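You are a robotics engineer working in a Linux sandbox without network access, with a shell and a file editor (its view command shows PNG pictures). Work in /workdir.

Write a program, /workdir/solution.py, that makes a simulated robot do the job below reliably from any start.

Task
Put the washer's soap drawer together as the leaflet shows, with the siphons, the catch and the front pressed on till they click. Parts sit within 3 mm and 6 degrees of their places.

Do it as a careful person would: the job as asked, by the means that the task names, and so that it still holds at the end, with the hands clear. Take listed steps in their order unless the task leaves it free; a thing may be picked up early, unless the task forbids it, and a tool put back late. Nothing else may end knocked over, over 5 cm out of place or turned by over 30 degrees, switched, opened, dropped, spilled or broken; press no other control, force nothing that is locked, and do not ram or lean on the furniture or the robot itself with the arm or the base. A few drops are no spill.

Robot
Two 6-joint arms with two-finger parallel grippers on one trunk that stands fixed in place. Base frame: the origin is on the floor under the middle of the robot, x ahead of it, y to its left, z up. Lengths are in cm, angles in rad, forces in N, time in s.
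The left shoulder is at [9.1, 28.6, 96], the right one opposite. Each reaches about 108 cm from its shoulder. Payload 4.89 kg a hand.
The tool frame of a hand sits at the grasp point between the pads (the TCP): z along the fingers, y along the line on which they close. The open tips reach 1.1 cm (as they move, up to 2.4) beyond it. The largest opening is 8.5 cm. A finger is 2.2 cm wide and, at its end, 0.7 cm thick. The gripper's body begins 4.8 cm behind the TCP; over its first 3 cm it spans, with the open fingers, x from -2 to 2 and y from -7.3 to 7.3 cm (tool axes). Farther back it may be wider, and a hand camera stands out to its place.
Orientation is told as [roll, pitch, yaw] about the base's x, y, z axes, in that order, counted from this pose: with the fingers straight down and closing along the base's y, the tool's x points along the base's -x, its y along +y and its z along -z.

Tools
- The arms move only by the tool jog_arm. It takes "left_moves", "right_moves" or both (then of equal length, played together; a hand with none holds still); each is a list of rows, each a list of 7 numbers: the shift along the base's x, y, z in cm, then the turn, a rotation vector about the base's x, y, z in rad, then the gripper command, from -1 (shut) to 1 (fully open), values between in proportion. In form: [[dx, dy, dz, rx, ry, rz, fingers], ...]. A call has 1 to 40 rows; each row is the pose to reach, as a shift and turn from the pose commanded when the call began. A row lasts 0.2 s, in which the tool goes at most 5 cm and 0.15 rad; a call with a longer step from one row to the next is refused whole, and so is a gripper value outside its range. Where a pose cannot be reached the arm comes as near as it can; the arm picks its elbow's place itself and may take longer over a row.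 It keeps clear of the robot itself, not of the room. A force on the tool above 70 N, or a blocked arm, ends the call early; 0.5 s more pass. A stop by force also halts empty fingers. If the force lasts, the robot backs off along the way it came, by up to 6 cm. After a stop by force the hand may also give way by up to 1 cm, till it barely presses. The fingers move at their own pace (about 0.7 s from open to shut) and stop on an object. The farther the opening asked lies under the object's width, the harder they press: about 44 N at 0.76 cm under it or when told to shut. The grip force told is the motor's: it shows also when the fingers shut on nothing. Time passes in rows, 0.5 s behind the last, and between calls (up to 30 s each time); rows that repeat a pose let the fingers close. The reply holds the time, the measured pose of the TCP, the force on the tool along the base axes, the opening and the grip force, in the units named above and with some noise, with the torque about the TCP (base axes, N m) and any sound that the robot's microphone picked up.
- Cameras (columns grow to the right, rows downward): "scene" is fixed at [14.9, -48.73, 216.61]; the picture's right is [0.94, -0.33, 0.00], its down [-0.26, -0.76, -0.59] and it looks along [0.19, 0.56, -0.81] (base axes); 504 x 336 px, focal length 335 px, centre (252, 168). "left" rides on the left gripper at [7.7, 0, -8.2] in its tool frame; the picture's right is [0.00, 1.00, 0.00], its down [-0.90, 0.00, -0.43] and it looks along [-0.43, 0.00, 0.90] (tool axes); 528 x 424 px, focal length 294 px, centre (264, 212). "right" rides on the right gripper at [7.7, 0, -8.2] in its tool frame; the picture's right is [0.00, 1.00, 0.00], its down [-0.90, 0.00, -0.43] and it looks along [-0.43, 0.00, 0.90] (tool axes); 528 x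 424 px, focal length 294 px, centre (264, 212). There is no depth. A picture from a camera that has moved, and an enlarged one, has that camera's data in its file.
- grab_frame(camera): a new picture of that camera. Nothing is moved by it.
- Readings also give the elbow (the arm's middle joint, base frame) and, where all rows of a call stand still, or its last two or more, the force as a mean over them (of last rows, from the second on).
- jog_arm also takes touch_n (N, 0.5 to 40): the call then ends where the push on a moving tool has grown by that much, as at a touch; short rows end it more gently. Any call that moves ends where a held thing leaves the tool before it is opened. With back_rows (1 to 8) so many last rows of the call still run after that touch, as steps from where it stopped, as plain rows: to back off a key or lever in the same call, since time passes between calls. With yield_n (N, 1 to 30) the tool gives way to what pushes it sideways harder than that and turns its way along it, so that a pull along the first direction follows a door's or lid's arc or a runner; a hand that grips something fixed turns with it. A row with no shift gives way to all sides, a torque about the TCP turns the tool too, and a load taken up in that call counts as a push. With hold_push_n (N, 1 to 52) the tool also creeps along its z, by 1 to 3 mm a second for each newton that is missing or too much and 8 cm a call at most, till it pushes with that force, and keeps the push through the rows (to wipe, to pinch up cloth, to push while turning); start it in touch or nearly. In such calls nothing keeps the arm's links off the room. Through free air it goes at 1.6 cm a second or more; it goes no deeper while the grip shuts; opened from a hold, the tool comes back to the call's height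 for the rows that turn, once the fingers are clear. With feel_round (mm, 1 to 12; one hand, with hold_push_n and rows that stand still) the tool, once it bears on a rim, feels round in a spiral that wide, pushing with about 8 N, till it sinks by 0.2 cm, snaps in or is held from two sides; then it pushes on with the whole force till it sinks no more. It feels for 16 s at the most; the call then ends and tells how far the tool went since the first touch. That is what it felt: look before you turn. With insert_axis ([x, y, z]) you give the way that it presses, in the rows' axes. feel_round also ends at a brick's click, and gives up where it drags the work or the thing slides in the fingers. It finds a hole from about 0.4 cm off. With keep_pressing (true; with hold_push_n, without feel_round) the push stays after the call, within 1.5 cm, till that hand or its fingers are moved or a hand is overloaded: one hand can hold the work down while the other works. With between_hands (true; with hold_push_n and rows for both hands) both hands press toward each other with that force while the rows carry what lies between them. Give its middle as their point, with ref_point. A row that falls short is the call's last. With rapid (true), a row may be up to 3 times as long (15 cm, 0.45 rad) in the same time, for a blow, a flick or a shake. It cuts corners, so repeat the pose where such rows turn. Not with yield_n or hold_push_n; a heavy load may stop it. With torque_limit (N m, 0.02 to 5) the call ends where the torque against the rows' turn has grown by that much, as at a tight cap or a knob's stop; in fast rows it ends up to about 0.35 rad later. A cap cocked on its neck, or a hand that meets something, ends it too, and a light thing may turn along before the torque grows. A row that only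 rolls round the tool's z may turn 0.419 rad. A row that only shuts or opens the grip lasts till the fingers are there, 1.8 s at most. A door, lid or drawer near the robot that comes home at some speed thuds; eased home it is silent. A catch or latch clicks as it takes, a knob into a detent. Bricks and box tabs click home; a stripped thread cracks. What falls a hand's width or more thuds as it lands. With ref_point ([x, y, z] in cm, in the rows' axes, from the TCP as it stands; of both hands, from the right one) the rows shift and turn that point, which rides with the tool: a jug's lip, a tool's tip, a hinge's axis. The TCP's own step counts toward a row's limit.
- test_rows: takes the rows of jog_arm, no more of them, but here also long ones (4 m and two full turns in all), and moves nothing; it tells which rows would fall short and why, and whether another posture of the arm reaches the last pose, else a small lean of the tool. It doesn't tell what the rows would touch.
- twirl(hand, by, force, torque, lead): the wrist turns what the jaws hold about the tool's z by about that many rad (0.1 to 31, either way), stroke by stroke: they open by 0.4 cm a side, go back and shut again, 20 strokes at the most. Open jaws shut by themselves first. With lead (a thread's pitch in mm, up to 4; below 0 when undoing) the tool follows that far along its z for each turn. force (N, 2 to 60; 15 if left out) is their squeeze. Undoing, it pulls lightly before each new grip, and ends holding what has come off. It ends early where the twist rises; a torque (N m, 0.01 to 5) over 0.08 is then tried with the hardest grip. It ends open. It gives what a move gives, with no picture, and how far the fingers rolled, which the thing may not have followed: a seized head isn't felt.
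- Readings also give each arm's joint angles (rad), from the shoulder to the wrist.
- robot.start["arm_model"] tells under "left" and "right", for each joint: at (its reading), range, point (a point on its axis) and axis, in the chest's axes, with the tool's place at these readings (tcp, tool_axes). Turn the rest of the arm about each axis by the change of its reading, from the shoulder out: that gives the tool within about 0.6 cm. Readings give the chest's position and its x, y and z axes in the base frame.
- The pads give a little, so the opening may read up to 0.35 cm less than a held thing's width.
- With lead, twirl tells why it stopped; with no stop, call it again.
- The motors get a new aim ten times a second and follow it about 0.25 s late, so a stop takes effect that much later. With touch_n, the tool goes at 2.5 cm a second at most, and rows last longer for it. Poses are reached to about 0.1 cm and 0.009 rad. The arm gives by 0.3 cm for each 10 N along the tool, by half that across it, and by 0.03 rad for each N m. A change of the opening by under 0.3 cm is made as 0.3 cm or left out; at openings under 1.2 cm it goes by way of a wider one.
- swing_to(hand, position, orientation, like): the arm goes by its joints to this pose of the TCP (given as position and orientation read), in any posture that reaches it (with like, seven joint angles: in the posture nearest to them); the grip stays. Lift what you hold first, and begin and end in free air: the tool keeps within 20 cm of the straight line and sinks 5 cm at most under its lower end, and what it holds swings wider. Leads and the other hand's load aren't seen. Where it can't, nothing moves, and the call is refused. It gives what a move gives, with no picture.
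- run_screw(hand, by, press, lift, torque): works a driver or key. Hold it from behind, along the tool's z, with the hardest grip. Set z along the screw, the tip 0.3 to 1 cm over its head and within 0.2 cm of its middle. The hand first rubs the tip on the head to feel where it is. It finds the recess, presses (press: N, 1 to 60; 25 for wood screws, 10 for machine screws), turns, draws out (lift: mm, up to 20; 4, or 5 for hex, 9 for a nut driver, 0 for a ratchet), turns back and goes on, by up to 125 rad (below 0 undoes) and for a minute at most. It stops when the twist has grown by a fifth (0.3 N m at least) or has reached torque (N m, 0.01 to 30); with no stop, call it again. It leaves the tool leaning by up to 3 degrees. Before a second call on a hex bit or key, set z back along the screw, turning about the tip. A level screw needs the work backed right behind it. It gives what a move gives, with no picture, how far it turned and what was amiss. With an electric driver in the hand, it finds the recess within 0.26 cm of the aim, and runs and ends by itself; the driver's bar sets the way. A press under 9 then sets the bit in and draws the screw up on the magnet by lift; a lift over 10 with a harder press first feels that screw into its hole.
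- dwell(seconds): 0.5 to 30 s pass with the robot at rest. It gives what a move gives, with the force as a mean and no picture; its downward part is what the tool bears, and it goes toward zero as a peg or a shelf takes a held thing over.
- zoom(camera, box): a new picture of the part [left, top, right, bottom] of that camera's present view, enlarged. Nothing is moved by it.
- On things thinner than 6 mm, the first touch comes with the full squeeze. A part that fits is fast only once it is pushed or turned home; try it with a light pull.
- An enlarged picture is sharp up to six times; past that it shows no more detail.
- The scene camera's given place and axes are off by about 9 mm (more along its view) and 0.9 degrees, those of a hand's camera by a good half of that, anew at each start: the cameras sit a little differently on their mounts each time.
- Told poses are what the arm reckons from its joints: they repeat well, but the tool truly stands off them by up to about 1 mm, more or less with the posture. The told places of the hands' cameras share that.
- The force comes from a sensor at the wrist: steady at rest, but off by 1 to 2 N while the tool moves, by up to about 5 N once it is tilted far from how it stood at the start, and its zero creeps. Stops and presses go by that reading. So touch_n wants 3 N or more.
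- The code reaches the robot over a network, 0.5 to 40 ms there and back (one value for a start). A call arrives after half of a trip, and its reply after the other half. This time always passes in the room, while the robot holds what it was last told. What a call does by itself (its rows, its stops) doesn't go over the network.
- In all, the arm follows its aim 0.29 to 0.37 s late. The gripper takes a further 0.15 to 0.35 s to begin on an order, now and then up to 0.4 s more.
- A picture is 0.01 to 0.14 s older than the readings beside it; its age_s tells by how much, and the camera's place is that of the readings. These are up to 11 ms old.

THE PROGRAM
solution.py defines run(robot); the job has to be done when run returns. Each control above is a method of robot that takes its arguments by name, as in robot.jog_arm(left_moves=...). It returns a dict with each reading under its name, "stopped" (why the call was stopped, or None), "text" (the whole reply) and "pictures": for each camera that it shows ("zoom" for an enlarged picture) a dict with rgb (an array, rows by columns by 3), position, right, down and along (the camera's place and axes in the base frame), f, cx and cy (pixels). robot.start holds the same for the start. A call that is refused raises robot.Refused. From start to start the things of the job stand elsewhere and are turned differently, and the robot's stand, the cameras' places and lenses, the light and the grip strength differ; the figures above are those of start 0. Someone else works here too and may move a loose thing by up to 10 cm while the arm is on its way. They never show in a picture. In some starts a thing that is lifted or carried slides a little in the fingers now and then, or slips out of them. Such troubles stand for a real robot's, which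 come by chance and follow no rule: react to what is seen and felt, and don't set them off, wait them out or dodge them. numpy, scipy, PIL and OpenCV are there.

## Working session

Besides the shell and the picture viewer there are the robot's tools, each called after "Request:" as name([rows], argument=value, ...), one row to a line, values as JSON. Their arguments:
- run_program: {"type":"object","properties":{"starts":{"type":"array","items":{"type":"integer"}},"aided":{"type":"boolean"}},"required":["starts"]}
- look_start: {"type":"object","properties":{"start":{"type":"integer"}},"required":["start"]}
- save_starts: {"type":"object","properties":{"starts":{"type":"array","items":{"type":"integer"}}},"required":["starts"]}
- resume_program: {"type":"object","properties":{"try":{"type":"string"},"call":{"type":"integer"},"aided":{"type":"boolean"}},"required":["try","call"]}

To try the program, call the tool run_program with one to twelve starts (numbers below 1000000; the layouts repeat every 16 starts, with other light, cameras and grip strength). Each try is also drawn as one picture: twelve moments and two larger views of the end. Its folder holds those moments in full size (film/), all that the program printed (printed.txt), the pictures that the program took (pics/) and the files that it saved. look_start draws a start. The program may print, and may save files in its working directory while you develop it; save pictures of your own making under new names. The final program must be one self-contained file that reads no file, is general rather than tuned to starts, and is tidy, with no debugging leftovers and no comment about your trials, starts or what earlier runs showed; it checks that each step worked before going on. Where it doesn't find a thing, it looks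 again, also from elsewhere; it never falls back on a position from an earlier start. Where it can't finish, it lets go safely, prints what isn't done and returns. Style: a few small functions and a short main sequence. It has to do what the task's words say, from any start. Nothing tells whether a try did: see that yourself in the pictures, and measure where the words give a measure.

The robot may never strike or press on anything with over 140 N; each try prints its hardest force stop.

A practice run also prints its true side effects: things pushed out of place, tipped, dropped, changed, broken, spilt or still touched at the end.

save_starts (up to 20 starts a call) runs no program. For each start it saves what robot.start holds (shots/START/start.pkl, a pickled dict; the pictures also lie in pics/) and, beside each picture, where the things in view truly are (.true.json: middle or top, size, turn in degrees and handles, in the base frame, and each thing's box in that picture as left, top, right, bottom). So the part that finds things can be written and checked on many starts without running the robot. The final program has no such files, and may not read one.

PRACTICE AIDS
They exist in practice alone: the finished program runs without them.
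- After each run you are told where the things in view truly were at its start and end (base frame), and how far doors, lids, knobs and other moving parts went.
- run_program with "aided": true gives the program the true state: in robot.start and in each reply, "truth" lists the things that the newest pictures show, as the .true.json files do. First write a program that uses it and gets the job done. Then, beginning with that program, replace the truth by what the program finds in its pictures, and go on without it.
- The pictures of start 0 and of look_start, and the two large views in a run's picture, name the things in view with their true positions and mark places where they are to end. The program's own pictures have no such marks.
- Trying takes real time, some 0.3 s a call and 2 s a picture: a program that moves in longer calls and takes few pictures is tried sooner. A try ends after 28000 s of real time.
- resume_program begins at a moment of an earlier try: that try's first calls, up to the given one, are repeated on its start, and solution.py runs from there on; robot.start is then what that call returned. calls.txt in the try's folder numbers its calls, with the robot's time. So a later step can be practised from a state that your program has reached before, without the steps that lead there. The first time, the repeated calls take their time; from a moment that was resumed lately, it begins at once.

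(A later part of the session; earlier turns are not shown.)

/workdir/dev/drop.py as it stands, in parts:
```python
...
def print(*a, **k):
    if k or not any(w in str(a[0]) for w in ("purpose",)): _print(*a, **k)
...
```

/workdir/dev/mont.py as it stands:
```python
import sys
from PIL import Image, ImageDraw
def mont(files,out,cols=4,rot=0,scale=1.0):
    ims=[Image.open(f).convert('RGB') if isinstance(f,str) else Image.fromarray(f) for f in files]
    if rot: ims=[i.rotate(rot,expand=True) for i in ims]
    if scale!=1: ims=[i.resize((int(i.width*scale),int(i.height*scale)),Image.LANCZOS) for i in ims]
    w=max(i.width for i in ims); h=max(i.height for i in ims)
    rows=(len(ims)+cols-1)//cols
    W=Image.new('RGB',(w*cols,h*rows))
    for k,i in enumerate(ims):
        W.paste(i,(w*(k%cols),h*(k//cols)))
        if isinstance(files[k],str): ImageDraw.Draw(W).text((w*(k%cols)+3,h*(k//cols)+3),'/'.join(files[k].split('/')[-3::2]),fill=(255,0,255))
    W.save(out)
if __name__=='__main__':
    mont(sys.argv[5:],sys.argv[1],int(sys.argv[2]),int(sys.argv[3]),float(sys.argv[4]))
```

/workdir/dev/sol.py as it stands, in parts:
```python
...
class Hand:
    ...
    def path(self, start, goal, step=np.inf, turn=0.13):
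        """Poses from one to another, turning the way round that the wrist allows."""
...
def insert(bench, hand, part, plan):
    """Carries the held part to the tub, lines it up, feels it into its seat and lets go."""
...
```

Request:
run_program(starts=[208,209,210,211,217,218,219,220,221,222,223,224])

```text
start 208: the program ran to its end; ended at 647 s after 409 calls; force stops 0; side effects: none; picture: runs/024_start208/film.png
truly, at the start (base frame, cm): dispenser drawer tub middle [91.1, 6.5, 76.5], turned -107.0 degrees; orange gate middle [95.2, 49.8, 77.3], turned -91.0 degrees; teal baffle middle [95.1, 39.8, 77.3], turned -91.0 degrees; softener grille middle [85.3, -18.3, 75.7], turned -91.0 degrees; green siphon middle [83.6, 39.9, 77.1], turned -91.0 degrees; release catch middle [85.1, -28.6, 75.2], turned -91.0 degrees; drawer front middle [95.1, -23.5, 77.8], turned 179.0 degrees
truly, at the end (base frame, cm): dispenser drawer tub middle [77.6, 2.3, 76.5], turned -90.0 degrees; orange gate middle [72.8, 5.8, 77.3], turned -90.0 degrees; teal baffle middle [82.3, 0.7, 77.3], turned -90.0 degrees; softener grille middle [77.5, -5.9, 78.9], turned -91.0 degrees; blue siphon middle [77.6, 5.2, 77.1], turned -129.0 degrees; green siphon middle [82.4, 9.7, 77.1], turned -106.0 degrees; release catch middle [77.6, 11.2, 78.6], turned -91.0 degrees; drawer front middle [77.5, -10.9, 77.4], turned -91.0 degrees
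The drawer is put together.

start 209: the program ran to its end; ended at 606 s after 401 calls; force stops 0; side effects: none; picture: runs/024_start209/film.png
truly, at the start (base frame, cm): dispenser drawer tub middle [80.1, -8.5, 76.5], turned -83.0 degrees; orange gate middle [80.3, 28.0, 77.3], turned -117.0 degrees; teal baffle middle [75.7, 19.1, 77.3], turned -117.0 degrees; softener grille middle [68.7, -36.1, 75.7], turned -88.0 degrees; blue siphon middle [70.0, 33.2, 77.1], turned -117.0 degrees; green siphon middle [65.5, 24.3, 77.1], turned -117.0 degrees; release catch middle [69.1, -46.3, 75.2], turned -88.0 degrees; drawer front middle [78.8, -40.7, 77.8], turned -178.0 degrees; drawer front tray middle [73.9, -40.9, 74.7], turned -88.0 degrees; siphon tray middle [72.6, 26.2, 74.9], turned -117.0 degrees
truly, at the end (base frame, cm): dispenser drawer tub middle [75.3, -6.6, 76.5], turned -83.0 degrees; orange gate middle [70.1, -3.8, 77.3], turned -83.0 degrees; teal baffle middle [80.3, -7.6, 77.3], turned -83.0 degrees; softener grille middle [76.3, -14.8, 78.9], turned -83.0 degrees; blue siphon middle [74.9, -3.7, 77.1], turned -148.0 degrees; green siphon middle [79.1, 1.3, 77.1], turned -116.0 degrees; release catch middle [74.2, 2.1, 78.6], turned -83.0 degrees; drawer front middle [76.9, -19.8, 77.4], turned -83.0 degrees; drawer front tray middle [73.9, -40.9, 74.7], turned -88.0 degrees
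The drawer is put together.

start 210: the program ran to its end; ended at 594 s after 397 calls; force stops 0; side effects: none; picture: runs/024_start210/film.png
truly, at the start (base frame, cm): dispenser drawer tub middle [78.4, 4.2, 76.5], turned -86.0 degrees; orange gate middle [77.9, 38.5, 77.3], turned -97.0 degrees; teal baffle middle [76.7, 28.6, 77.3], turned -97.0 degrees; softener grille middle [67.7, -27.7, 75.7], turned -67.0 degrees; blue siphon middle [66.4, 39.8, 77.1], turned -97.0 degrees; green siphon middle [65.3, 29.9, 77.1], turned -97.0 degrees; release catch middle [71.7, -37.2, 75.2], turned -67.0 degrees; drawer front middle [78.8, -28.5, 77.8], turned -157.0 degrees; siphon tray middle [71.3, 34.2, 74.9], turned -97.0 degrees; drawer front tray middle [74.2, -30.4, 74.7], turned -67.0 degrees
truly, at the end (base frame, cm): dispenser drawer tub middle [77.9, 2.4, 76.5], turned -87.0 degrees; orange gate middle [72.9, 5.6, 77.3], turned -87.0 degrees; teal baffle middle [82.8, 1.1, 77.3], turned -87.0 degrees; softener grille middle [78.3, -5.8, 78.9], turned -87.0 degrees; blue siphon middle [77.7, 5.3, 77.1], turned -129.0 degrees; green siphon middle [82.3, 10.1, 77.1], turned -116.0 degrees; release catch middle [77.4, 11.2, 78.6], turned -87.0 degrees; drawer front middle [78.5, -10.8, 77.4], turned -87.0 degrees; siphon tray middle [71.3, 34.2, 74.9], turned -97.0 degrees
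The drawer is put together.

start 211: the program ran to its end; ended at 579 s after 366 calls; force stops 0; side effects: none; picture: runs/024_start211/film.png
truly, at the start (base frame, cm): dispenser drawer tub middle [76.4, 0.1, 76.5], turned -71.0 degrees; orange gate middle [74.0, 41.6, 77.3], turned -65.0 degrees; teal baffle middle [78.1, 32.5, 77.3], turned -65.0 degrees; softener grille middle [70.2, -23.9, 75.7], turned -89.0 degrees; blue siphon middle [63.5, 36.8, 77.1], turned -65.0 degrees; green siphon middle [67.7, 27.7, 77.1], turned -65.0 degrees; release catch middle [70.4, -34.2, 75.2], turned -89.0 degrees; drawer front middle [80.3, -28.7, 77.8], turned -179.0 degrees; drawer front tray middle [75.3, -28.8, 74.7], turned -89.0 degrees; siphon tray middle [70.6, 34.6, 74.9], turned -65.0 degrees
truly, at the end (base frame, cm): dispenser drawer tub middle [76.5, 0.0, 76.5], turned -71.0 degrees; orange gate middle [70.8, 1.7, 77.3], turned -71.0 degrees; teal baffle middle [81.5, 0.1, 77.3], turned -71.0 degrees; softener grille middle [79.1, -7.8, 78.9], turned -71.0 degrees; blue siphon middle [75.5, 2.8, 77.1], turned -94.0 degrees; green siphon middle [78.6, 8.6, 77.1], turned -80.0 degrees; drawer front middle [80.8, -12.5, 77.4], turned -71.0 degrees; siphon tray middle [70.6, 34.6, 74.9], turned -65.0 degrees
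The drawer is put together.

start 217: the program ran to its end; ended at 646 s after 402 calls; force stops 0; side effects: none; picture: runs/024_start217/film.png
truly, at the start (base frame, cm): dispenser drawer tub middle [84.1, 3.4, 76.5], turned -101.0 degrees; orange gate middle [82.9, 40.6, 77.3], turned -77.0 degrees; teal baffle middle [85.2, 30.9, 77.3], turned -77.0 degrees; softener grille middle [73.4, -22.2, 75.7], turned -91.0 degrees; blue siphon middle [71.7, 38.0, 77.1], turned -77.0 degrees; green siphon middle [74.0, 28.2, 77.1], turned -77.0 degrees; release catch middle [73.2, -32.5, 75.2], turned -91.0 degrees; drawer front middle [83.2, -27.4, 77.8], turned 179.0 degrees; siphon tray middle [78.2, 34.4, 74.9], turned -77.0 degrees; drawer front tray middle [78.3, -27.3, 74.7], turned -91.0 degrees
truly, at the end (base frame, cm): dispenser drawer tub middle [77.3, -0.9, 76.5], turned -101.0 degrees; orange gate middle [73.2, 3.4, 77.3], turned -101.0 degrees; teal baffle middle [81.7, -3.4, 77.3], turned -101.0 degrees; softener grille middle [75.7, -9.1, 78.9], turned -101.0 degrees; blue siphon middle [77.8, 1.9, 77.1], turned -111.0 degrees; green siphon middle [83.4, 5.4, 77.1], turned -88.0 degrees; release catch middle [79.0, 7.7, 78.6], turned -100.0 degrees; drawer front middle [74.8, -13.9, 77.4], turned -101.0 degrees
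The drawer is put together.

start 218: the program ran to its end; ended at 565 s after 382 calls; force stops 0; side effects: none; picture: runs/024_start218/film.png
truly, at the start (base frame, cm): dispenser drawer tub middle [74.0, 1.6, 76.5], turned -103.0 degrees; orange gate middle [73.0, 40.3, 77.3], turned -116.0 degrees; teal baffle middle [68.6, 31.3, 77.3], turned -116.0 degrees; softener grille middle [64.7, -23.3, 75.7], turned -99.0 degrees; blue siphon middle [62.7, 45.4, 77.1], turned -116.0 degrees; green siphon middle [58.2, 36.4, 77.1], turned -116.0 degrees; release catch middle [63.0, -33.4, 75.2], turned -99.0 degrees; drawer front middle [73.7, -29.8, 77.8], turned 171.0 degrees; siphon tray middle [65.4, 38.5, 74.9], turned -116.0 degrees; drawer front tray middle [68.8, -29.0, 74.7], turned -99.0 degrees
truly, at the end (base frame, cm): dispenser drawer tub middle [74.0, 1.5, 76.5], turned -103.0 degrees; orange gate middle [70.1, 5.9, 77.3], turned -103.0 degrees; teal baffle middle [78.4, -1.1, 77.3], turned -103.0 degrees; softener grille middle [72.1, -6.5, 78.9], turned -103.0 degrees; blue siphon middle [74.7, 4.4, 77.1], turned -159.0 degrees; green siphon middle [80.3, 7.7, 77.1], turned -133.0 degrees; release catch middle [76.0, 10.1, 78.6], turned -103.0 degrees; drawer front middle [71.0, -11.3, 77.4], turned -103.0 degrees; siphon tray middle [65.4, 38.5, 74.9], turned -116.0 degrees; drawer front tray middle [68.8, -29.0, 74.7], turned -99.0 degrees
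The drawer is put together.

start 219: the program did not end by itself; ended at 459 s after 281 calls; force stops 0; side effects: none; picture: runs/024_start219/film.png
truly, at the start (base frame, cm): dispenser drawer tub middle [77.6, -9.1, 76.5], turned -104.0 degrees; orange gate middle [80.3, 28.8, 77.3], turned -98.0 degrees; teal baffle middle [78.9, 18.9, 77.3], turned -98.0 degrees; softener grille middle [69.1, -41.6, 75.7], turned -87.0 degrees; blue siphon middle [68.9, 30.4, 77.1], turned -98.0 degrees; green siphon middle [67.5, 20.5, 77.1], turned -98.0 degrees; release catch middle [69.7, -51.9, 75.2], turned -87.0 degrees; drawer front middle [79.3, -46.0, 77.8], turned -177.0 degrees; drawer front tray middle [74.3, -46.3, 74.7], turned -87.0 degrees; siphon tray middle [73.6, 24.7, 74.9], turned -98.0 degrees
truly, at the end (base frame, cm): dispenser drawer tub middle [75.0, -6.9, 76.5], turned -104.0 degrees; orange gate middle [80.3, 28.8, 77.3], turned -98.0 degrees; teal baffle middle [78.7, 17.0, 75.7], turned 82.0 degrees; softener grille middle [69.1, -41.6, 75.7], turned -87.0 degrees; blue siphon middle [75.7, -4.1, 77.1], turned -124.0 degrees; green siphon middle [81.5, -1.0, 77.1], turned -116.0 degrees; release catch middle [69.7, -51.9, 75.2], turned -87.0 degrees; drawer front middle [79.3, -46.0, 77.8], turned -177.0 degrees; drawer leaflet middle [105.9, -12.8, 87.3], turned -101.0 degrees
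teal baffle: the teal baffle does not go in

start 220: the program ran to its end; ended at 823 s after 509 calls; force stops 0; side effects: none; picture: runs/024_start220/film.png
truly, at the start (base frame, cm): dispenser drawer tub middle [75.2, -6.8, 76.5], turned -101.0 degrees; orange gate middle [80.8, 34.2, 77.3], turned -100.0 degrees; teal baffle middle [79.0, 24.3, 77.3], turned -100.0 degrees; softener grille middle [68.6, -37.5, 75.7], turned -73.0 degrees; blue siphon middle [69.4, 36.2, 77.1], turned -100.0 degrees; green siphon middle [67.7, 26.4, 77.1], turned -100.0 degrees; release catch middle [71.6, -47.3, 75.2], turned -73.0 degrees; drawer front middle [79.6, -39.4, 77.8], turned -163.0 degrees; drawer front tray middle [74.9, -40.8, 74.7], turned -73.0 degrees; siphon tray middle [74.0, 30.3, 74.9], turned -100.0 degrees
truly, at the end (base frame, cm): dispenser drawer tub middle [75.5, -6.8, 76.5], turned -101.0 degrees; orange gate middle [71.4, -2.6, 77.3], turned -101.0 degrees; teal baffle middle [79.9, -9.3, 77.3], turned -101.0 degrees; softener grille middle [73.9, -14.9, 78.9], turned -101.0 degrees; blue siphon middle [76.1, -4.0, 77.1], turned -125.0 degrees; green siphon middle [81.6, -0.5, 77.1], turned -126.0 degrees; drawer front middle [72.9, -19.8, 77.4], turned -101.0 degrees; drawer front tray middle [74.9, -40.8, 74.7], turned -73.0 degrees
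catch: the catch is not where it was
front: the front slipped out of the fingers
The drawer is put together.

start 221: the program ran to its end; ended at 566 s after 370 calls; force stops 0; side effects: none; picture: runs/024_start221/film.png
truly, at the start (base frame, cm): dispenser drawer tub middle [73.5, 4.0, 76.5], turned -109.0 degrees; orange gate middle [77.4, 43.7, 77.3], turned -107.0 degrees; teal baffle middle [74.4, 34.1, 77.3], turned -107.0 degrees; softener grille middle [65.1, -22.6, 75.7], turned -94.0 degrees; blue siphon middle [66.4, 47.1, 77.1], turned -107.0 degrees; green siphon middle [63.5, 37.5, 77.1], turned -107.0 degrees; release catch middle [64.4, -32.9, 75.2], turned -94.0 degrees; drawer front middle [74.7, -28.3, 77.8], turned 176.0 degrees; drawer front tray middle [69.8, -27.9, 74.7], turned -94.0 degrees; siphon tray middle [70.2, 40.7, 74.9], turned -107.0 degrees; drawer leaflet middle [98.2, 0.6, 87.3], turned -89.0 degrees
truly, at the end (base frame, cm): dispenser drawer tub middle [73.5, 4.0, 76.5], turned -109.0 degrees; orange gate middle [70.1, 8.8, 77.3], turned -109.0 degrees; teal baffle middle [77.5, 0.8, 77.3], turned -109.0 degrees; softener grille middle [70.8, -3.9, 78.9], turned -109.0 degrees; blue siphon middle [74.5, 6.7, 77.1], turned -149.0 degrees; green siphon middle [80.5, 9.4, 77.1], turned -144.0 degrees; release catch middle [76.4, 12.3, 78.6], turned -109.0 degrees; drawer front middle [69.1, -8.5, 77.4], turned -109.0 degrees; siphon tray middle [70.2, 40.7, 74.9], turned -107.0 degrees
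The drawer is put together.

start 222: the program ran to its end; ended at 857 s after 528 calls; force stops 0; side effects: none; picture: runs/024_start222/film.png
truly, at the start (base frame, cm): dispenser drawer tub middle [88.3, -0.8, 76.5], turned -88.0 degrees; orange gate middle [93.1, 35.9, 77.3], turned -97.0 degrees; teal baffle middle [91.8, 26.0, 77.3], turned -97.0 degrees; softener grille middle [82.5, -28.3, 75.7], turned -103.0 degrees; blue siphon middle [81.7, 37.4, 77.1], turned -97.0 degrees; green siphon middle [80.4, 27.5, 77.1], turned -97.0 degrees; release catch middle [80.3, -38.3, 75.2], turned -103.0 degrees; drawer front middle [91.1, -35.4, 77.8], turned 167.0 degrees; siphon tray middle [86.5, 31.7, 74.9], turned -97.0 degrees; drawer front tray middle [86.3, -34.3, 74.7], turned -103.0 degrees
truly, at the end (base frame, cm): dispenser drawer tub middle [78.3, -0.4, 76.5], turned -88.0 degrees; orange gate middle [73.3, 2.7, 77.3], turned -88.0 degrees; teal baffle middle [83.1, -1.8, 77.3], turned -88.0 degrees; softener grille middle [78.6, -8.7, 78.9], turned -87.0 degrees; blue siphon middle [78.1, 2.5, 77.1], turned -118.0 degrees; green siphon middle [82.7, 7.2, 77.1], turned -121.0 degrees; release catch middle [77.9, 8.4, 78.6], turned -88.0 degrees; drawer front middle [78.8, -13.6, 77.4], turned -87.0 degrees
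orange gate: the orange gate does not go in
front: the front slipped out of the fingers
The drawer is put together.

start 223: the program ran to its end; ended at 646 s after 400 calls; force stops 0; side effects: none; picture: runs/024_start223/film.png
truly, at the start (base frame, cm): dispenser drawer tub middle [84.5, -3.5, 76.5], turned -105.0 degrees; orange gate middle [83.9, 39.5, 77.3], turned -72.0 degrees; teal baffle middle [87.0, 30.0, 77.3], turned -72.0 degrees; softener grille middle [73.5, -32.0, 75.7], turned -66.0 degrees; blue siphon middle [72.9, 35.9, 77.1], turned -72.0 degrees; green siphon middle [76.1, 26.4, 77.1], turned -72.0 degrees; release catch middle [77.7, -41.4, 75.2], turned -66.0 degrees; drawer front middle [84.6, -32.5, 77.8], turned -156.0 degrees; siphon tray middle [79.7, 32.9, 74.9], turned -72.0 degrees; drawer front tray middle [80.1, -34.5, 74.7], turned -66.0 degrees
truly, at the end (base frame, cm): dispenser drawer tub middle [77.5, -1.7, 76.5], turned -104.0 degrees; orange gate middle [73.6, 2.8, 77.3], turned -104.0 degrees; teal baffle middle [81.8, -4.5, 77.3], turned -104.0 degrees; softener grille middle [75.4, -9.8, 78.9], turned -104.0 degrees; blue siphon middle [78.2, 1.1, 77.1], turned -96.0 degrees; green siphon middle [83.9, 4.2, 77.1], turned -87.0 degrees; release catch middle [79.6, 6.8, 78.6], turned -105.0 degrees; drawer front middle [74.2, -14.6, 77.4], turned -104.0 degrees
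The drawer is put together.

start 224: the program ran to its end; ended at 671 s after 428 calls; force stops 0; side effects: none; picture: runs/024_start224/film.png
truly, at the start (base frame, cm): dispenser drawer tub middle [91.1, 6.5, 76.5], turned -107.0 degrees; orange gate middle [95.2, 49.8, 77.3], turned -91.0 degrees; teal baffle middle [95.1, 39.8, 77.3], turned -91.0 degrees; softener grille middle [85.3, -18.3, 75.7], turned -91.0 degrees; blue siphon middle [83.7, 49.9, 77.1], turned -91.0 degrees; green siphon middle [83.6, 39.9, 77.1], turned -91.0 degrees; release catch middle [85.1, -28.6, 75.2], turned -91.0 degrees; drawer front middle [95.1, -23.5, 77.8], turned 179.0 degrees; siphon tray middle [89.2, 44.9, 74.9], turned -91.0 degrees; drawer front tray middle [90.2, -23.4, 74.7], turned -91.0 degrees
truly, at the end (base frame, cm): dispenser drawer tub middle [76.6, 2.3, 76.5], turned -90.0 degrees; orange gate middle [71.8, 5.8, 77.3], turned -90.0 degrees; teal baffle middle [81.4, 0.7, 77.3], turned -90.0 degrees; softener grille middle [76.5, -6.1, 78.9], turned -90.0 degrees; blue siphon middle [76.6, 5.2, 77.1], turned -125.0 degrees; green siphon middle [81.5, 9.7, 77.1], turned -106.0 degrees; release catch middle [76.7, 11.1, 78.6], turned -90.0 degrees; drawer front middle [76.5, -10.9, 77.4], turned -90.0 degrees
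The drawer is put together.
```

```bash
cd /workdir; for d in runs/024_start2{19,22,08}; do echo $d $(stat -c %y $d/solution.py | cut -c12-19) $(stat -c %y $d/log.txt | cut -c12-19); done; cat runs/024_start219/printed.txt; ls runs/024_start219; tail -3 runs/024_start219/calls.txt | cut -c1-200; sed -n '/advance teal/,$p' runs/024_start219/log.txt | cut -c1-205 | awk '!/jog l 2 /' | head -60
```

```text
runs/024_start219 08:56:45 09:07:12
runs/024_start222 08:56:43 09:14:25
runs/024_start208 08:55:59 09:09:55
teal baffle: the teal baffle does not go in
calls.txt
film
film.png
log.txt
ov
pics
printed.txt
solution.py
279 453.8 s jog_arm
280 459.1 s jog_arm
281 459.1 s grab_frame
[203   343] advance teal baffle
[204   343] plan teal baffle left 0.8s (0, 0, 5.3) [0. 1. 0.] cost 0.00 open 5.4 [ -0.   0. -98.] [   0.    0. -104.] goal [78.9  -9.86 74.43] up [-0.  0.  1.]
[204   343] take teal baffle
[205   348]     jog l 14 [79.03 18.85 93.15] [-0.002, 0.007, -1.714] F [-0.3, -0.3, -0.4] w 8.52   
[206   348]   track teal baffle 0.49 0.49 single-joint [-0. -0.  0.] [79.04 18.98 76.92] yaw -97.9 up [-0.  0.  1.]
[208   351]     jog l 5 [79.01 18.97 86.15] [0.003, 0.005, -1.705] F [-0.3, -0.6, 1.1] w 5.43   
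[209   351]   track teal baffle 0.77 0.60 single-joint [-0.    0.    0.02] [79.01 18.94 77.  ] yaw -98.0 up [-0. -0.  1.]
[210   354]     jog l 11 [78.83 18.8  81.2 ] [0.0, -0.002, -1.712] F [-0.1, -0.3, 0.7] w 5.43 {'touch_n': 5}  
[211   354]   track teal baffle 0.83 0.58 single-joint [ 0.01 -0.01  0.08] [79.   18.94 77.  ] yaw -98.0 up [-0. -0.  1.]
[214   358] insert teal baffle
[215   360]     jog l 7 [79.04 18.98 89.44] [-0.007, 0.001, -1.712] F [-0.4, -0.8, -0.8] w 2.79   
[216   363]     jog l 14 [ 77.4  -12.13  89.46] [-0.001, 0.002, -1.824] F [-0.3, 0.1, -0.6] w 2.79   
[217   363]   load teal baffle 0.77 shift(tool) [0.02 0.01 0.3 ] turn [-0.09 -8.7   0.03] [ 77.52 -12.1   84.91] yaw -104.6 up [0.15 0.   0.99]
[218   363]   track tub 0.89 0.89 single-joint [ 0.01 -0.   -0.  ] [74.81 -7.07 76.51] yaw -104.4 up [-0.  0.  1.]
[219   365]     jog l 3 [77.54 -9.67 89.34] [0.0, 0.148, -1.824] F [-0.2, -0.6, -0.5] w 2.79   
[220   366]     jog l 5 [ 78.87 -10.41  86.77] [0.0, 0.148, -1.815] F [-0.6, -0.2, -0.1] w 2.79   
[221   366]   load teal baffle 0.74 shift(tool) [ 0.    0.   -0.01] turn [0.   0.01 0.01] [79.2  -9.71 82.28] yaw -104.1 up [0. 0. 1.]
[222   366]   track tub 0.97 0.93 single-joint [ 0.01 -0.01 -0.  ] [74.81 -7.07 76.5 ] yaw -104.4 up [-0.  0.  1.]
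[227   373]     jog l 22 [ 78.94 -10.42  85.62] [0.0, 0.148, -1.824] F [0.0, -0.7, 0.1] w 2.79 {'touch_n': 6} stopped in row 8 (left hand): the force on the tool changed  
[231   379]     jog l 22 [ 78.79 -10.6   84.08] [0.0, 0.155, -1.822] F [0.0, -0.2, 0.7] w 2.79 {'touch_n': 6} stopped in row 13 (left hand): the force on the tool changed 
[233   382]     jog l 4 [ 78.99 -10.27  86.7 ] [0.0, 0.147, -1.815] F [-0.8, -0.7, -0.5] w 2.79   
[239   390]     jog l 22 [ 78.9  -10.3   84.05] [0.003, 0.152, -1.817] F [0.2, -0.6, 0.4] w 2.79 {'touch_n': 6} stopped in row 14 (left hand): the force on the tool changed 
[241   393]     jog l 4 [ 79.03 -10.39  86.66] [0.001, 0.152, -1.819] F [0.4, -0.3, -0.8] w 2.79   
[248   404]     jog l 22 [ 79.24 -10.53  84.05] [0.0, 0.15, -1.817] F [-0.1, -0.4, 0.7] w 2.79 {'touch_n': 6} stopped in row 14 (left hand): the force on the tool changed 
[250   406]     jog l 4 [ 78.78 -10.44  86.68] [0.0, 0.152, -1.819] F [-0.3, -1.1, -0.7] w 2.79   
[254   411]     jog l 22 [ 78.67 -10.42  85.75] [0.002, 0.152, -1.819] F [0.0, -0.9, 1.0] w 2.79 {'touch_n': 6} stopped in row 7 (left hand): the force on the tool changed  
[257   417]     jog l 22 [ 78.83 -10.68  84.04] [0.0, 0.15, -1.827] F [0.0, 0.6, 0.5] w 2.79 {'touch_n': 6} stopped in row 14 (left hand): the force on the tool changed 
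[259   419]     jog l 4 [ 79.   -10.19  86.67] [0.0, 0.15, -1.819] F [0.0, -0.8, -0.9] w 2.79   
[262   423]     jog l 22 [ 78.9  -10.24  85.64] [0.0, 0.15, -1.827] F [0.1, -1.2, 0.7] w 2.79 {'touch_n': 6} stopped in row 7 (left hand): the force on the tool changed  
[268   432]     jog l 23 [ 79.23 -10.52  84.02] [0.004, 0.147, -1.817] F [0.2, -0.2, 1.0] w 2.79 {'touch_n': 6} stopped in row 15 (left hand): the force on the tool changed 
[270   434]     jog l 4 [ 78.6  -10.32  86.62] [-0.005, 0.148, -1.82] F [-0.2, -0.9, -1.0] w 2.79   
[271   436]     jog l 22 [ 78.58 -10.3   85.75] [-0.005, 0.148, -1.82] F [0.0, -0.1, 0.9] w 2.79 {'touch_n': 6} stopped in row 7 (left hand): the force on the tool changed  
[272   437] TROUBLE in insert the teal baffle does not go in
[272   437] empty_hands
[272   437] set_down
[273   439]     jog l 4 [77.58 -9.65 89.68] [-0.005, 0.148, -1.82] F [-0.4, -1.0, -0.9] w 2.79   
[274   442]     jog l 13 [78.92 18.3  89.66] [-0.002, 0.153, -1.705] F [0.1, -0.8, -1.1] w 2.79   
[275   444]     jog l 6 [78.94 18.28 82.96] [-0.001, 0.154, -1.714] F [0.3, -0.4, -0.6] w 2.79   
[276   446]     jog l 12 [78.93 18.3  82.54] [-0.001, 0.154, -1.714] F [-0.3, -0.5, 0.4] w 2.79 {'touch_n': 4} stopped in row 5 (left hand): the force on the tool changed  
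[278   449]     jog l 6 [78.91 17.73 86.48] [-0.001, 0.154, -1.714] F [-0.4, -0.7, -1.1] w 3.56   
[278   449] find tub
[279   454]     jog l 22 [ 47.9   54.56 103.99] [-0.005, 0.004, 0.0] F [-0.2, -1.3, -0.4] w 3.56   
[280   459]     jog r 23 [ 74.19  -7.25 108.63] [-0.002, 0.199, 0.0] F [-1.0, 0.2, -0.8] w 8.52   
```

```bash
cd /workdir; python3 dev/sum.py runs/024_start222 | grep -n "orange\|front" | cut -c1-260; grep -h "load \(teal\|orange\)" runs/02[234]_*/log.txt | sed -E 's/.*load ([a-z]+) [a-z]+ ([0-9.]+) shift\(tool\) \[([^]]*)\] turn \[([^]]*)\].*/\1 \2 \3 \4/' | awk '($7>2||$7<-2){print}'; python3 - <<'E'
import sys; sys.path.insert(0,'/workdir/dev')
from util import *
fs=sorted(glob.glob('/workdir/runs/024_start219/ov/2*baffle_ld*'))+sorted(glob.glob('/workdir/runs/024_start222/ov/*gate_ld*'))
print([f[-22:] for f in fs]); mont(fs[:6],'/tmp/a.png',3,0,0.8)
E
```

```text
6:230 orange: p0,0,-98>0,0,-88 c0.00 t85 t88 t73 | L69(+0.05,+0.23,-9) T95 L71(-0.03,+0.06,+0) T96 i i i i i i i i i !!313 insert the orange gate does not go in SETDOWN ex88@93,33,75 up1.0,0.0,-0.2
7:338 orange: p0,44,-101>0,-56,-87 c1.15 t84 t94 t83 | L83(+0.12,+0.40,-3) T90 L91(-0.01,+0.03,+0) T89 i 8 T96 ck74[-0.10,-0.05,-0.03]
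10:455 front: p0,0,-103>0,0,3 c0.00 t98 t91 t82 | !!468 insert the front slipped out of the fingers ex94@91,-35,78 up-0.0,0.0,1.0
11:487 front: p0,0,-102>0,0,3 c0.00 t99 t89 t82 | L71(+0.05,+0.13,+0) T95 L92(-0.00,+0.02,+0) T00 i 20*snap T99 ck98[0.03,0.00,-0.03]
teal 0.86 0.12 0.   0.13 -0.01 -5.31  0.14
teal 0.68  0.12 -0.    0.3  -0.04 -8.74  0.07
teal 0.77 0.02 0.01 0.3  -0.09 -8.7   0.03
orange 0.69 0.05 0.   0.23  0.04 -8.53 -0.13
orange 0.83  0.12 -0.    0.4   0.02 -3.46 -0.06
['9/ov/217_baffle_ld.jpg', '9/ov/221_baffle_ld.jpg', '222/ov/245_gate_ld.jpg', '222/ov/249_gate_ld.jpg', '222/ov/353_gate_ld.jpg', '222/ov/357_gate_ld.jpg']
```

View /tmp/a.png

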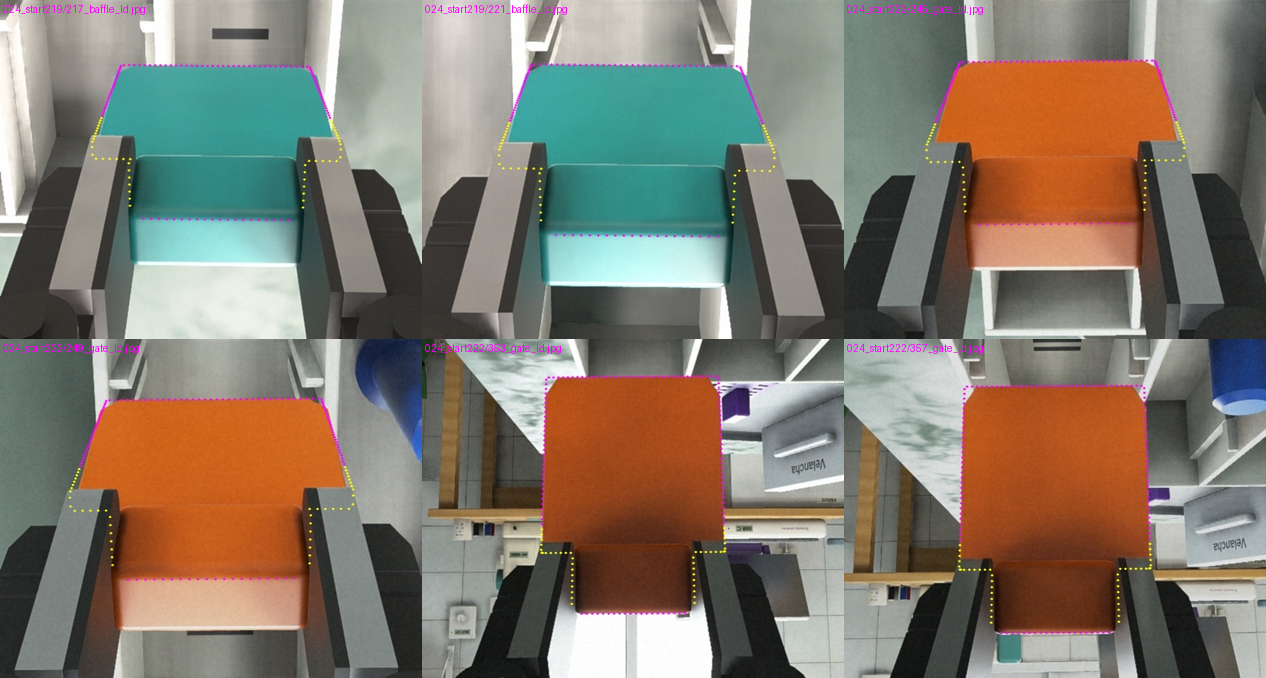

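```bash
cd /workdir; ls; ls dev; wc -l dev/[a-g]_*.py; cat dev/build.sh; cat dev/a_*.py
```

```text
dev
pics
runs
shots
solution.py
start0
a_geom.py
b_things.py
base.py
build.sh
c_vision.py
cal005.pkl
cheat.py
collect.py
d_hand.py
drop.py
e_bench.py
edit.py
f_plan.py
fitdims.py
g_steps.py
hook.py
look.py
m1.py
m2.py
m3.py
m4.py
m5.py
m6.py
m7.py
meas.py
mont.py
p2.py
psim.py
quick.py
rect.py
sol.py
sum.py
t1.py
t2.py
t3.py
t4.py
t5.py
t6.py
t7.py
t8.py
t9.py
tr.py
u1.py
u2.py
util.py
v1.py
v2.py
v3.py
v4.py
v5.py
v6.py
  156 dev/a_geom.py
  144 dev/b_things.py
  198 dev/c_vision.py
  158 dev/d_hand.py
  184 dev/e_bench.py
  103 dev/f_plan.py
  246 dev/g_steps.py
 1189 total
#!/bin/bash
# usage: build.sh [dev]  -> solution.py ; dev appends debug hooks
cd /workdir
cat dev/[a-h]_*.py > dev/sol.py
cp dev/sol.py solution.py
for h in "$@"; do cat dev/$h.py >> solution.py; done
"""Puts a washer's soap drawer together as its leaflet shows.

Every thing is known by its shape and colour. The hand cameras find it, and the edges of
its shape are fitted to enlarged pictures: on the table, in the fingers and in the tub.
Lengths are in cm, angles in rad; a pose is a 4 x 4 matrix.
"""
import re
from collections import namedtuple
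from dataclasses import dataclass
from functools import lru_cache
from itertools import product

import cv2
import numpy as np
from numpy.linalg import inv, norm
from scipy.spatial import ConvexHull, KDTree
from scipy.spatial.transform import Rotation

X, Y, Z = np.eye(3)


class Trouble(Exception):
    """A step did not work; the text says why."""


class Lost(Trouble):
    """A thing was sought all over the table in vain."""


# ---------------------------------------------------------------- poses and shapes

def pose(position=(0, 0, 0), turn=(0, 0, 0)):
    """A pose from a position and a rotation vector or matrix."""
    result = np.eye(4)
    result[:3, 3] = position
    result[:3, :3] = turn if np.ndim(turn) == 2 else Rotation.from_rotvec(turn).as_matrix()
    return result


def place(frame, points):
    return np.asarray(points, float) @ frame[:3, :3].T + frame[:3, 3]


def raised(frame, height):
    return pose(height * Z) @ frame


def spun(frame, count):
    """A pose, turned about its own z in so many equal steps."""
    return frame @ np.array([pose(turn=2 * np.pi * k / count * Z) for k in range(count)])


def turn_of(frame):
    return Rotation.from_matrix(frame[:3, :3]).as_rotvec()


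def wrap(angle):
    return (angle + np.pi) % (2 * np.pi) - np.pi


def unit(vectors):
    return vectors / np.maximum(norm(vectors, axis=-1, keepdims=True), 1e-9)


def dot(a, b):
    return (a * b).sum(-1)


def gap(a, b):
    """Distance and angle between two poses."""
    return norm(a[:3, 3] - b[:3, 3]), norm(turn_of(inv(a) @ b))


def box(xs, ys, zs, rounding=0.0):
    spans = [(min(s) + rounding, max(s) - rounding) for s in (xs, ys, zs)]
    return np.array(list(product(*spans))), rounding


def prism(outline, axis, ends, rounding=0.0):
    """A convex outline, drawn out along an axis (0 for x, 1 for y), and thickened by `rounding`."""
    corners = [np.insert(np.array(p, float), axis, e) for p in outline for e in ends]
    return np.array(corners), rounding


def lathe(profile, x=0.0, y=0.0):
    ring = np.exp(2j * np.pi * np.arange(32) / 32)
    return np.array([(x + r * p.real, y + r * p.imag, z) for r, z in profile for p in ring]), 0.0


class Shape:
    """A union of convex blocks, each given as its corners and the radius of its edges."""

    def __init__(self, blocks, spacing=0.12):
        self.corners = np.vstack([c + r * np.sign(c - c.mean(0)) for c, r in blocks])
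        self.middle = (self.corners.min(0) + self.corners.max(0)) / 2
        self.radius = norm(self.corners - self.middle, axis=1).max()
        self.faces, samples = [], []
        for corners, rounding in blocks:
            hull = ConvexHull(corners)
            faces = hull.equations
            self.faces.append(np.unique(faces.round(5), axis=0) - [0, 0, 0, 0.7 * rounding])
            for (i, k), j in np.ndenumerate(hull.neighbors):
                if j > i and faces[i, :3] @ faces[j, :3] < 0.9999:
                    a, b = corners[np.delete(hull.simplices[i], k)]
                    count = max(1, int(norm(b - a) / spacing))
                    rest = np.r_[unit(b - a), faces[i, :3], faces[j, :3], rounding]
                    samples += [np.r_[a + (b - a) * (n + 0.5) / count, rest] for n in range(count)]
        self.samples = np.array(samples)

    def resting(self, up, yaw, spot):
        """The pose in which the shape lies on a spot, with its direction `up` on top."""
        where = pose(turn=yaw * Z) @ pose(turn=Rotation.align_vectors(Z, up)[0].as_matrix())
        where[:3, 3] = spot - place(where, self.middle)
        return raised(where, spot[2] - place(where, self.corners)[:, 2].min())

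    def meets(self, other, frame, margin):
        """Whether another shape, at a pose in this one's frame, comes within a margin of it."""
        if norm(place(frame, other.middle) - self.middle) > self.radius + other.radius:
            return False
        return (self.holds(place(frame, other.samples[:, :3]), margin).any()
                or other.holds(place(inv(frame), self.samples[:, :3]), margin).any())

    def holds(self, points, margin=0.0):
        """Which points lie inside the shape, or within a margin of it."""
        return np.any([(points @ f[:, :3].T + f[:, 3] < margin).all(1) for f in self.faces], 0)

    def hides(self, eye, points, beyond=1.0, margin=0.0):
        """Which lines of sight, drawn out to `beyond` times their length, meet the shape."""
        hidden = np.zeros(len(points), bool)
        for f in self.faces:
            slope = f[:, :3] @ (points - eye).T + 1e-12
            at = (margin - f[:, :3] @ eye - f[:, 3])[:, None] / slope
            enter = np.where(slope < 0, at, 0).max(0)
            hidden |= enter < np.where(slope > 0, at, beyond).min(0).clip(max=beyond)
        return hidden

    def edges(self, eye, up, outline_only, stride=1):
        """The edge points that an eye sees, the way across each edge (off the shape, or off
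        its upper face) and whether that way leaves a face that looks up."""
        point, along, one, other, rounding = np.split(self.samples[::stride], [3, 6, 9, 12], axis=1)
        swap = (one @ up < other @ up)[:, None]
        upper, lower = np.where(swap, other, one), np.where(swap, one, other)
        sees_upper, sees_lower = dot(upper, point - eye) < 0, dot(lower, point - eye) < 0
        contour = (sees_upper != sees_lower)[:, None]
        across = unit(np.cross(along, point - eye))
        across *= np.sign(dot(across, np.where(contour, upper, -upper) + lower))[:, None]
        outward = np.where(contour, across, unit(upper + lower))
        point = point + outward * rounding
        keep = contour[:, 0].copy()
        if not outline_only:
            keep |= sees_upper & sees_lower & (dot(upper, lower) < 0.8) & (rounding[:, 0] < 0.3)
            for way in (upper - lower, lower - upper):   # where two blocks join there is no edge
                keep[keep] = ~self.holds((point + 0.1 * way)[keep], 0.0)
        beyond = 4.0 if outline_only else 1.0
        keep[keep] = ~self.hides(eye, (point + 0.03 * outward)[keep], beyond)
        return point[keep], across[keep], (sees_upper & (upper @ up > 0.8))[keep]
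```

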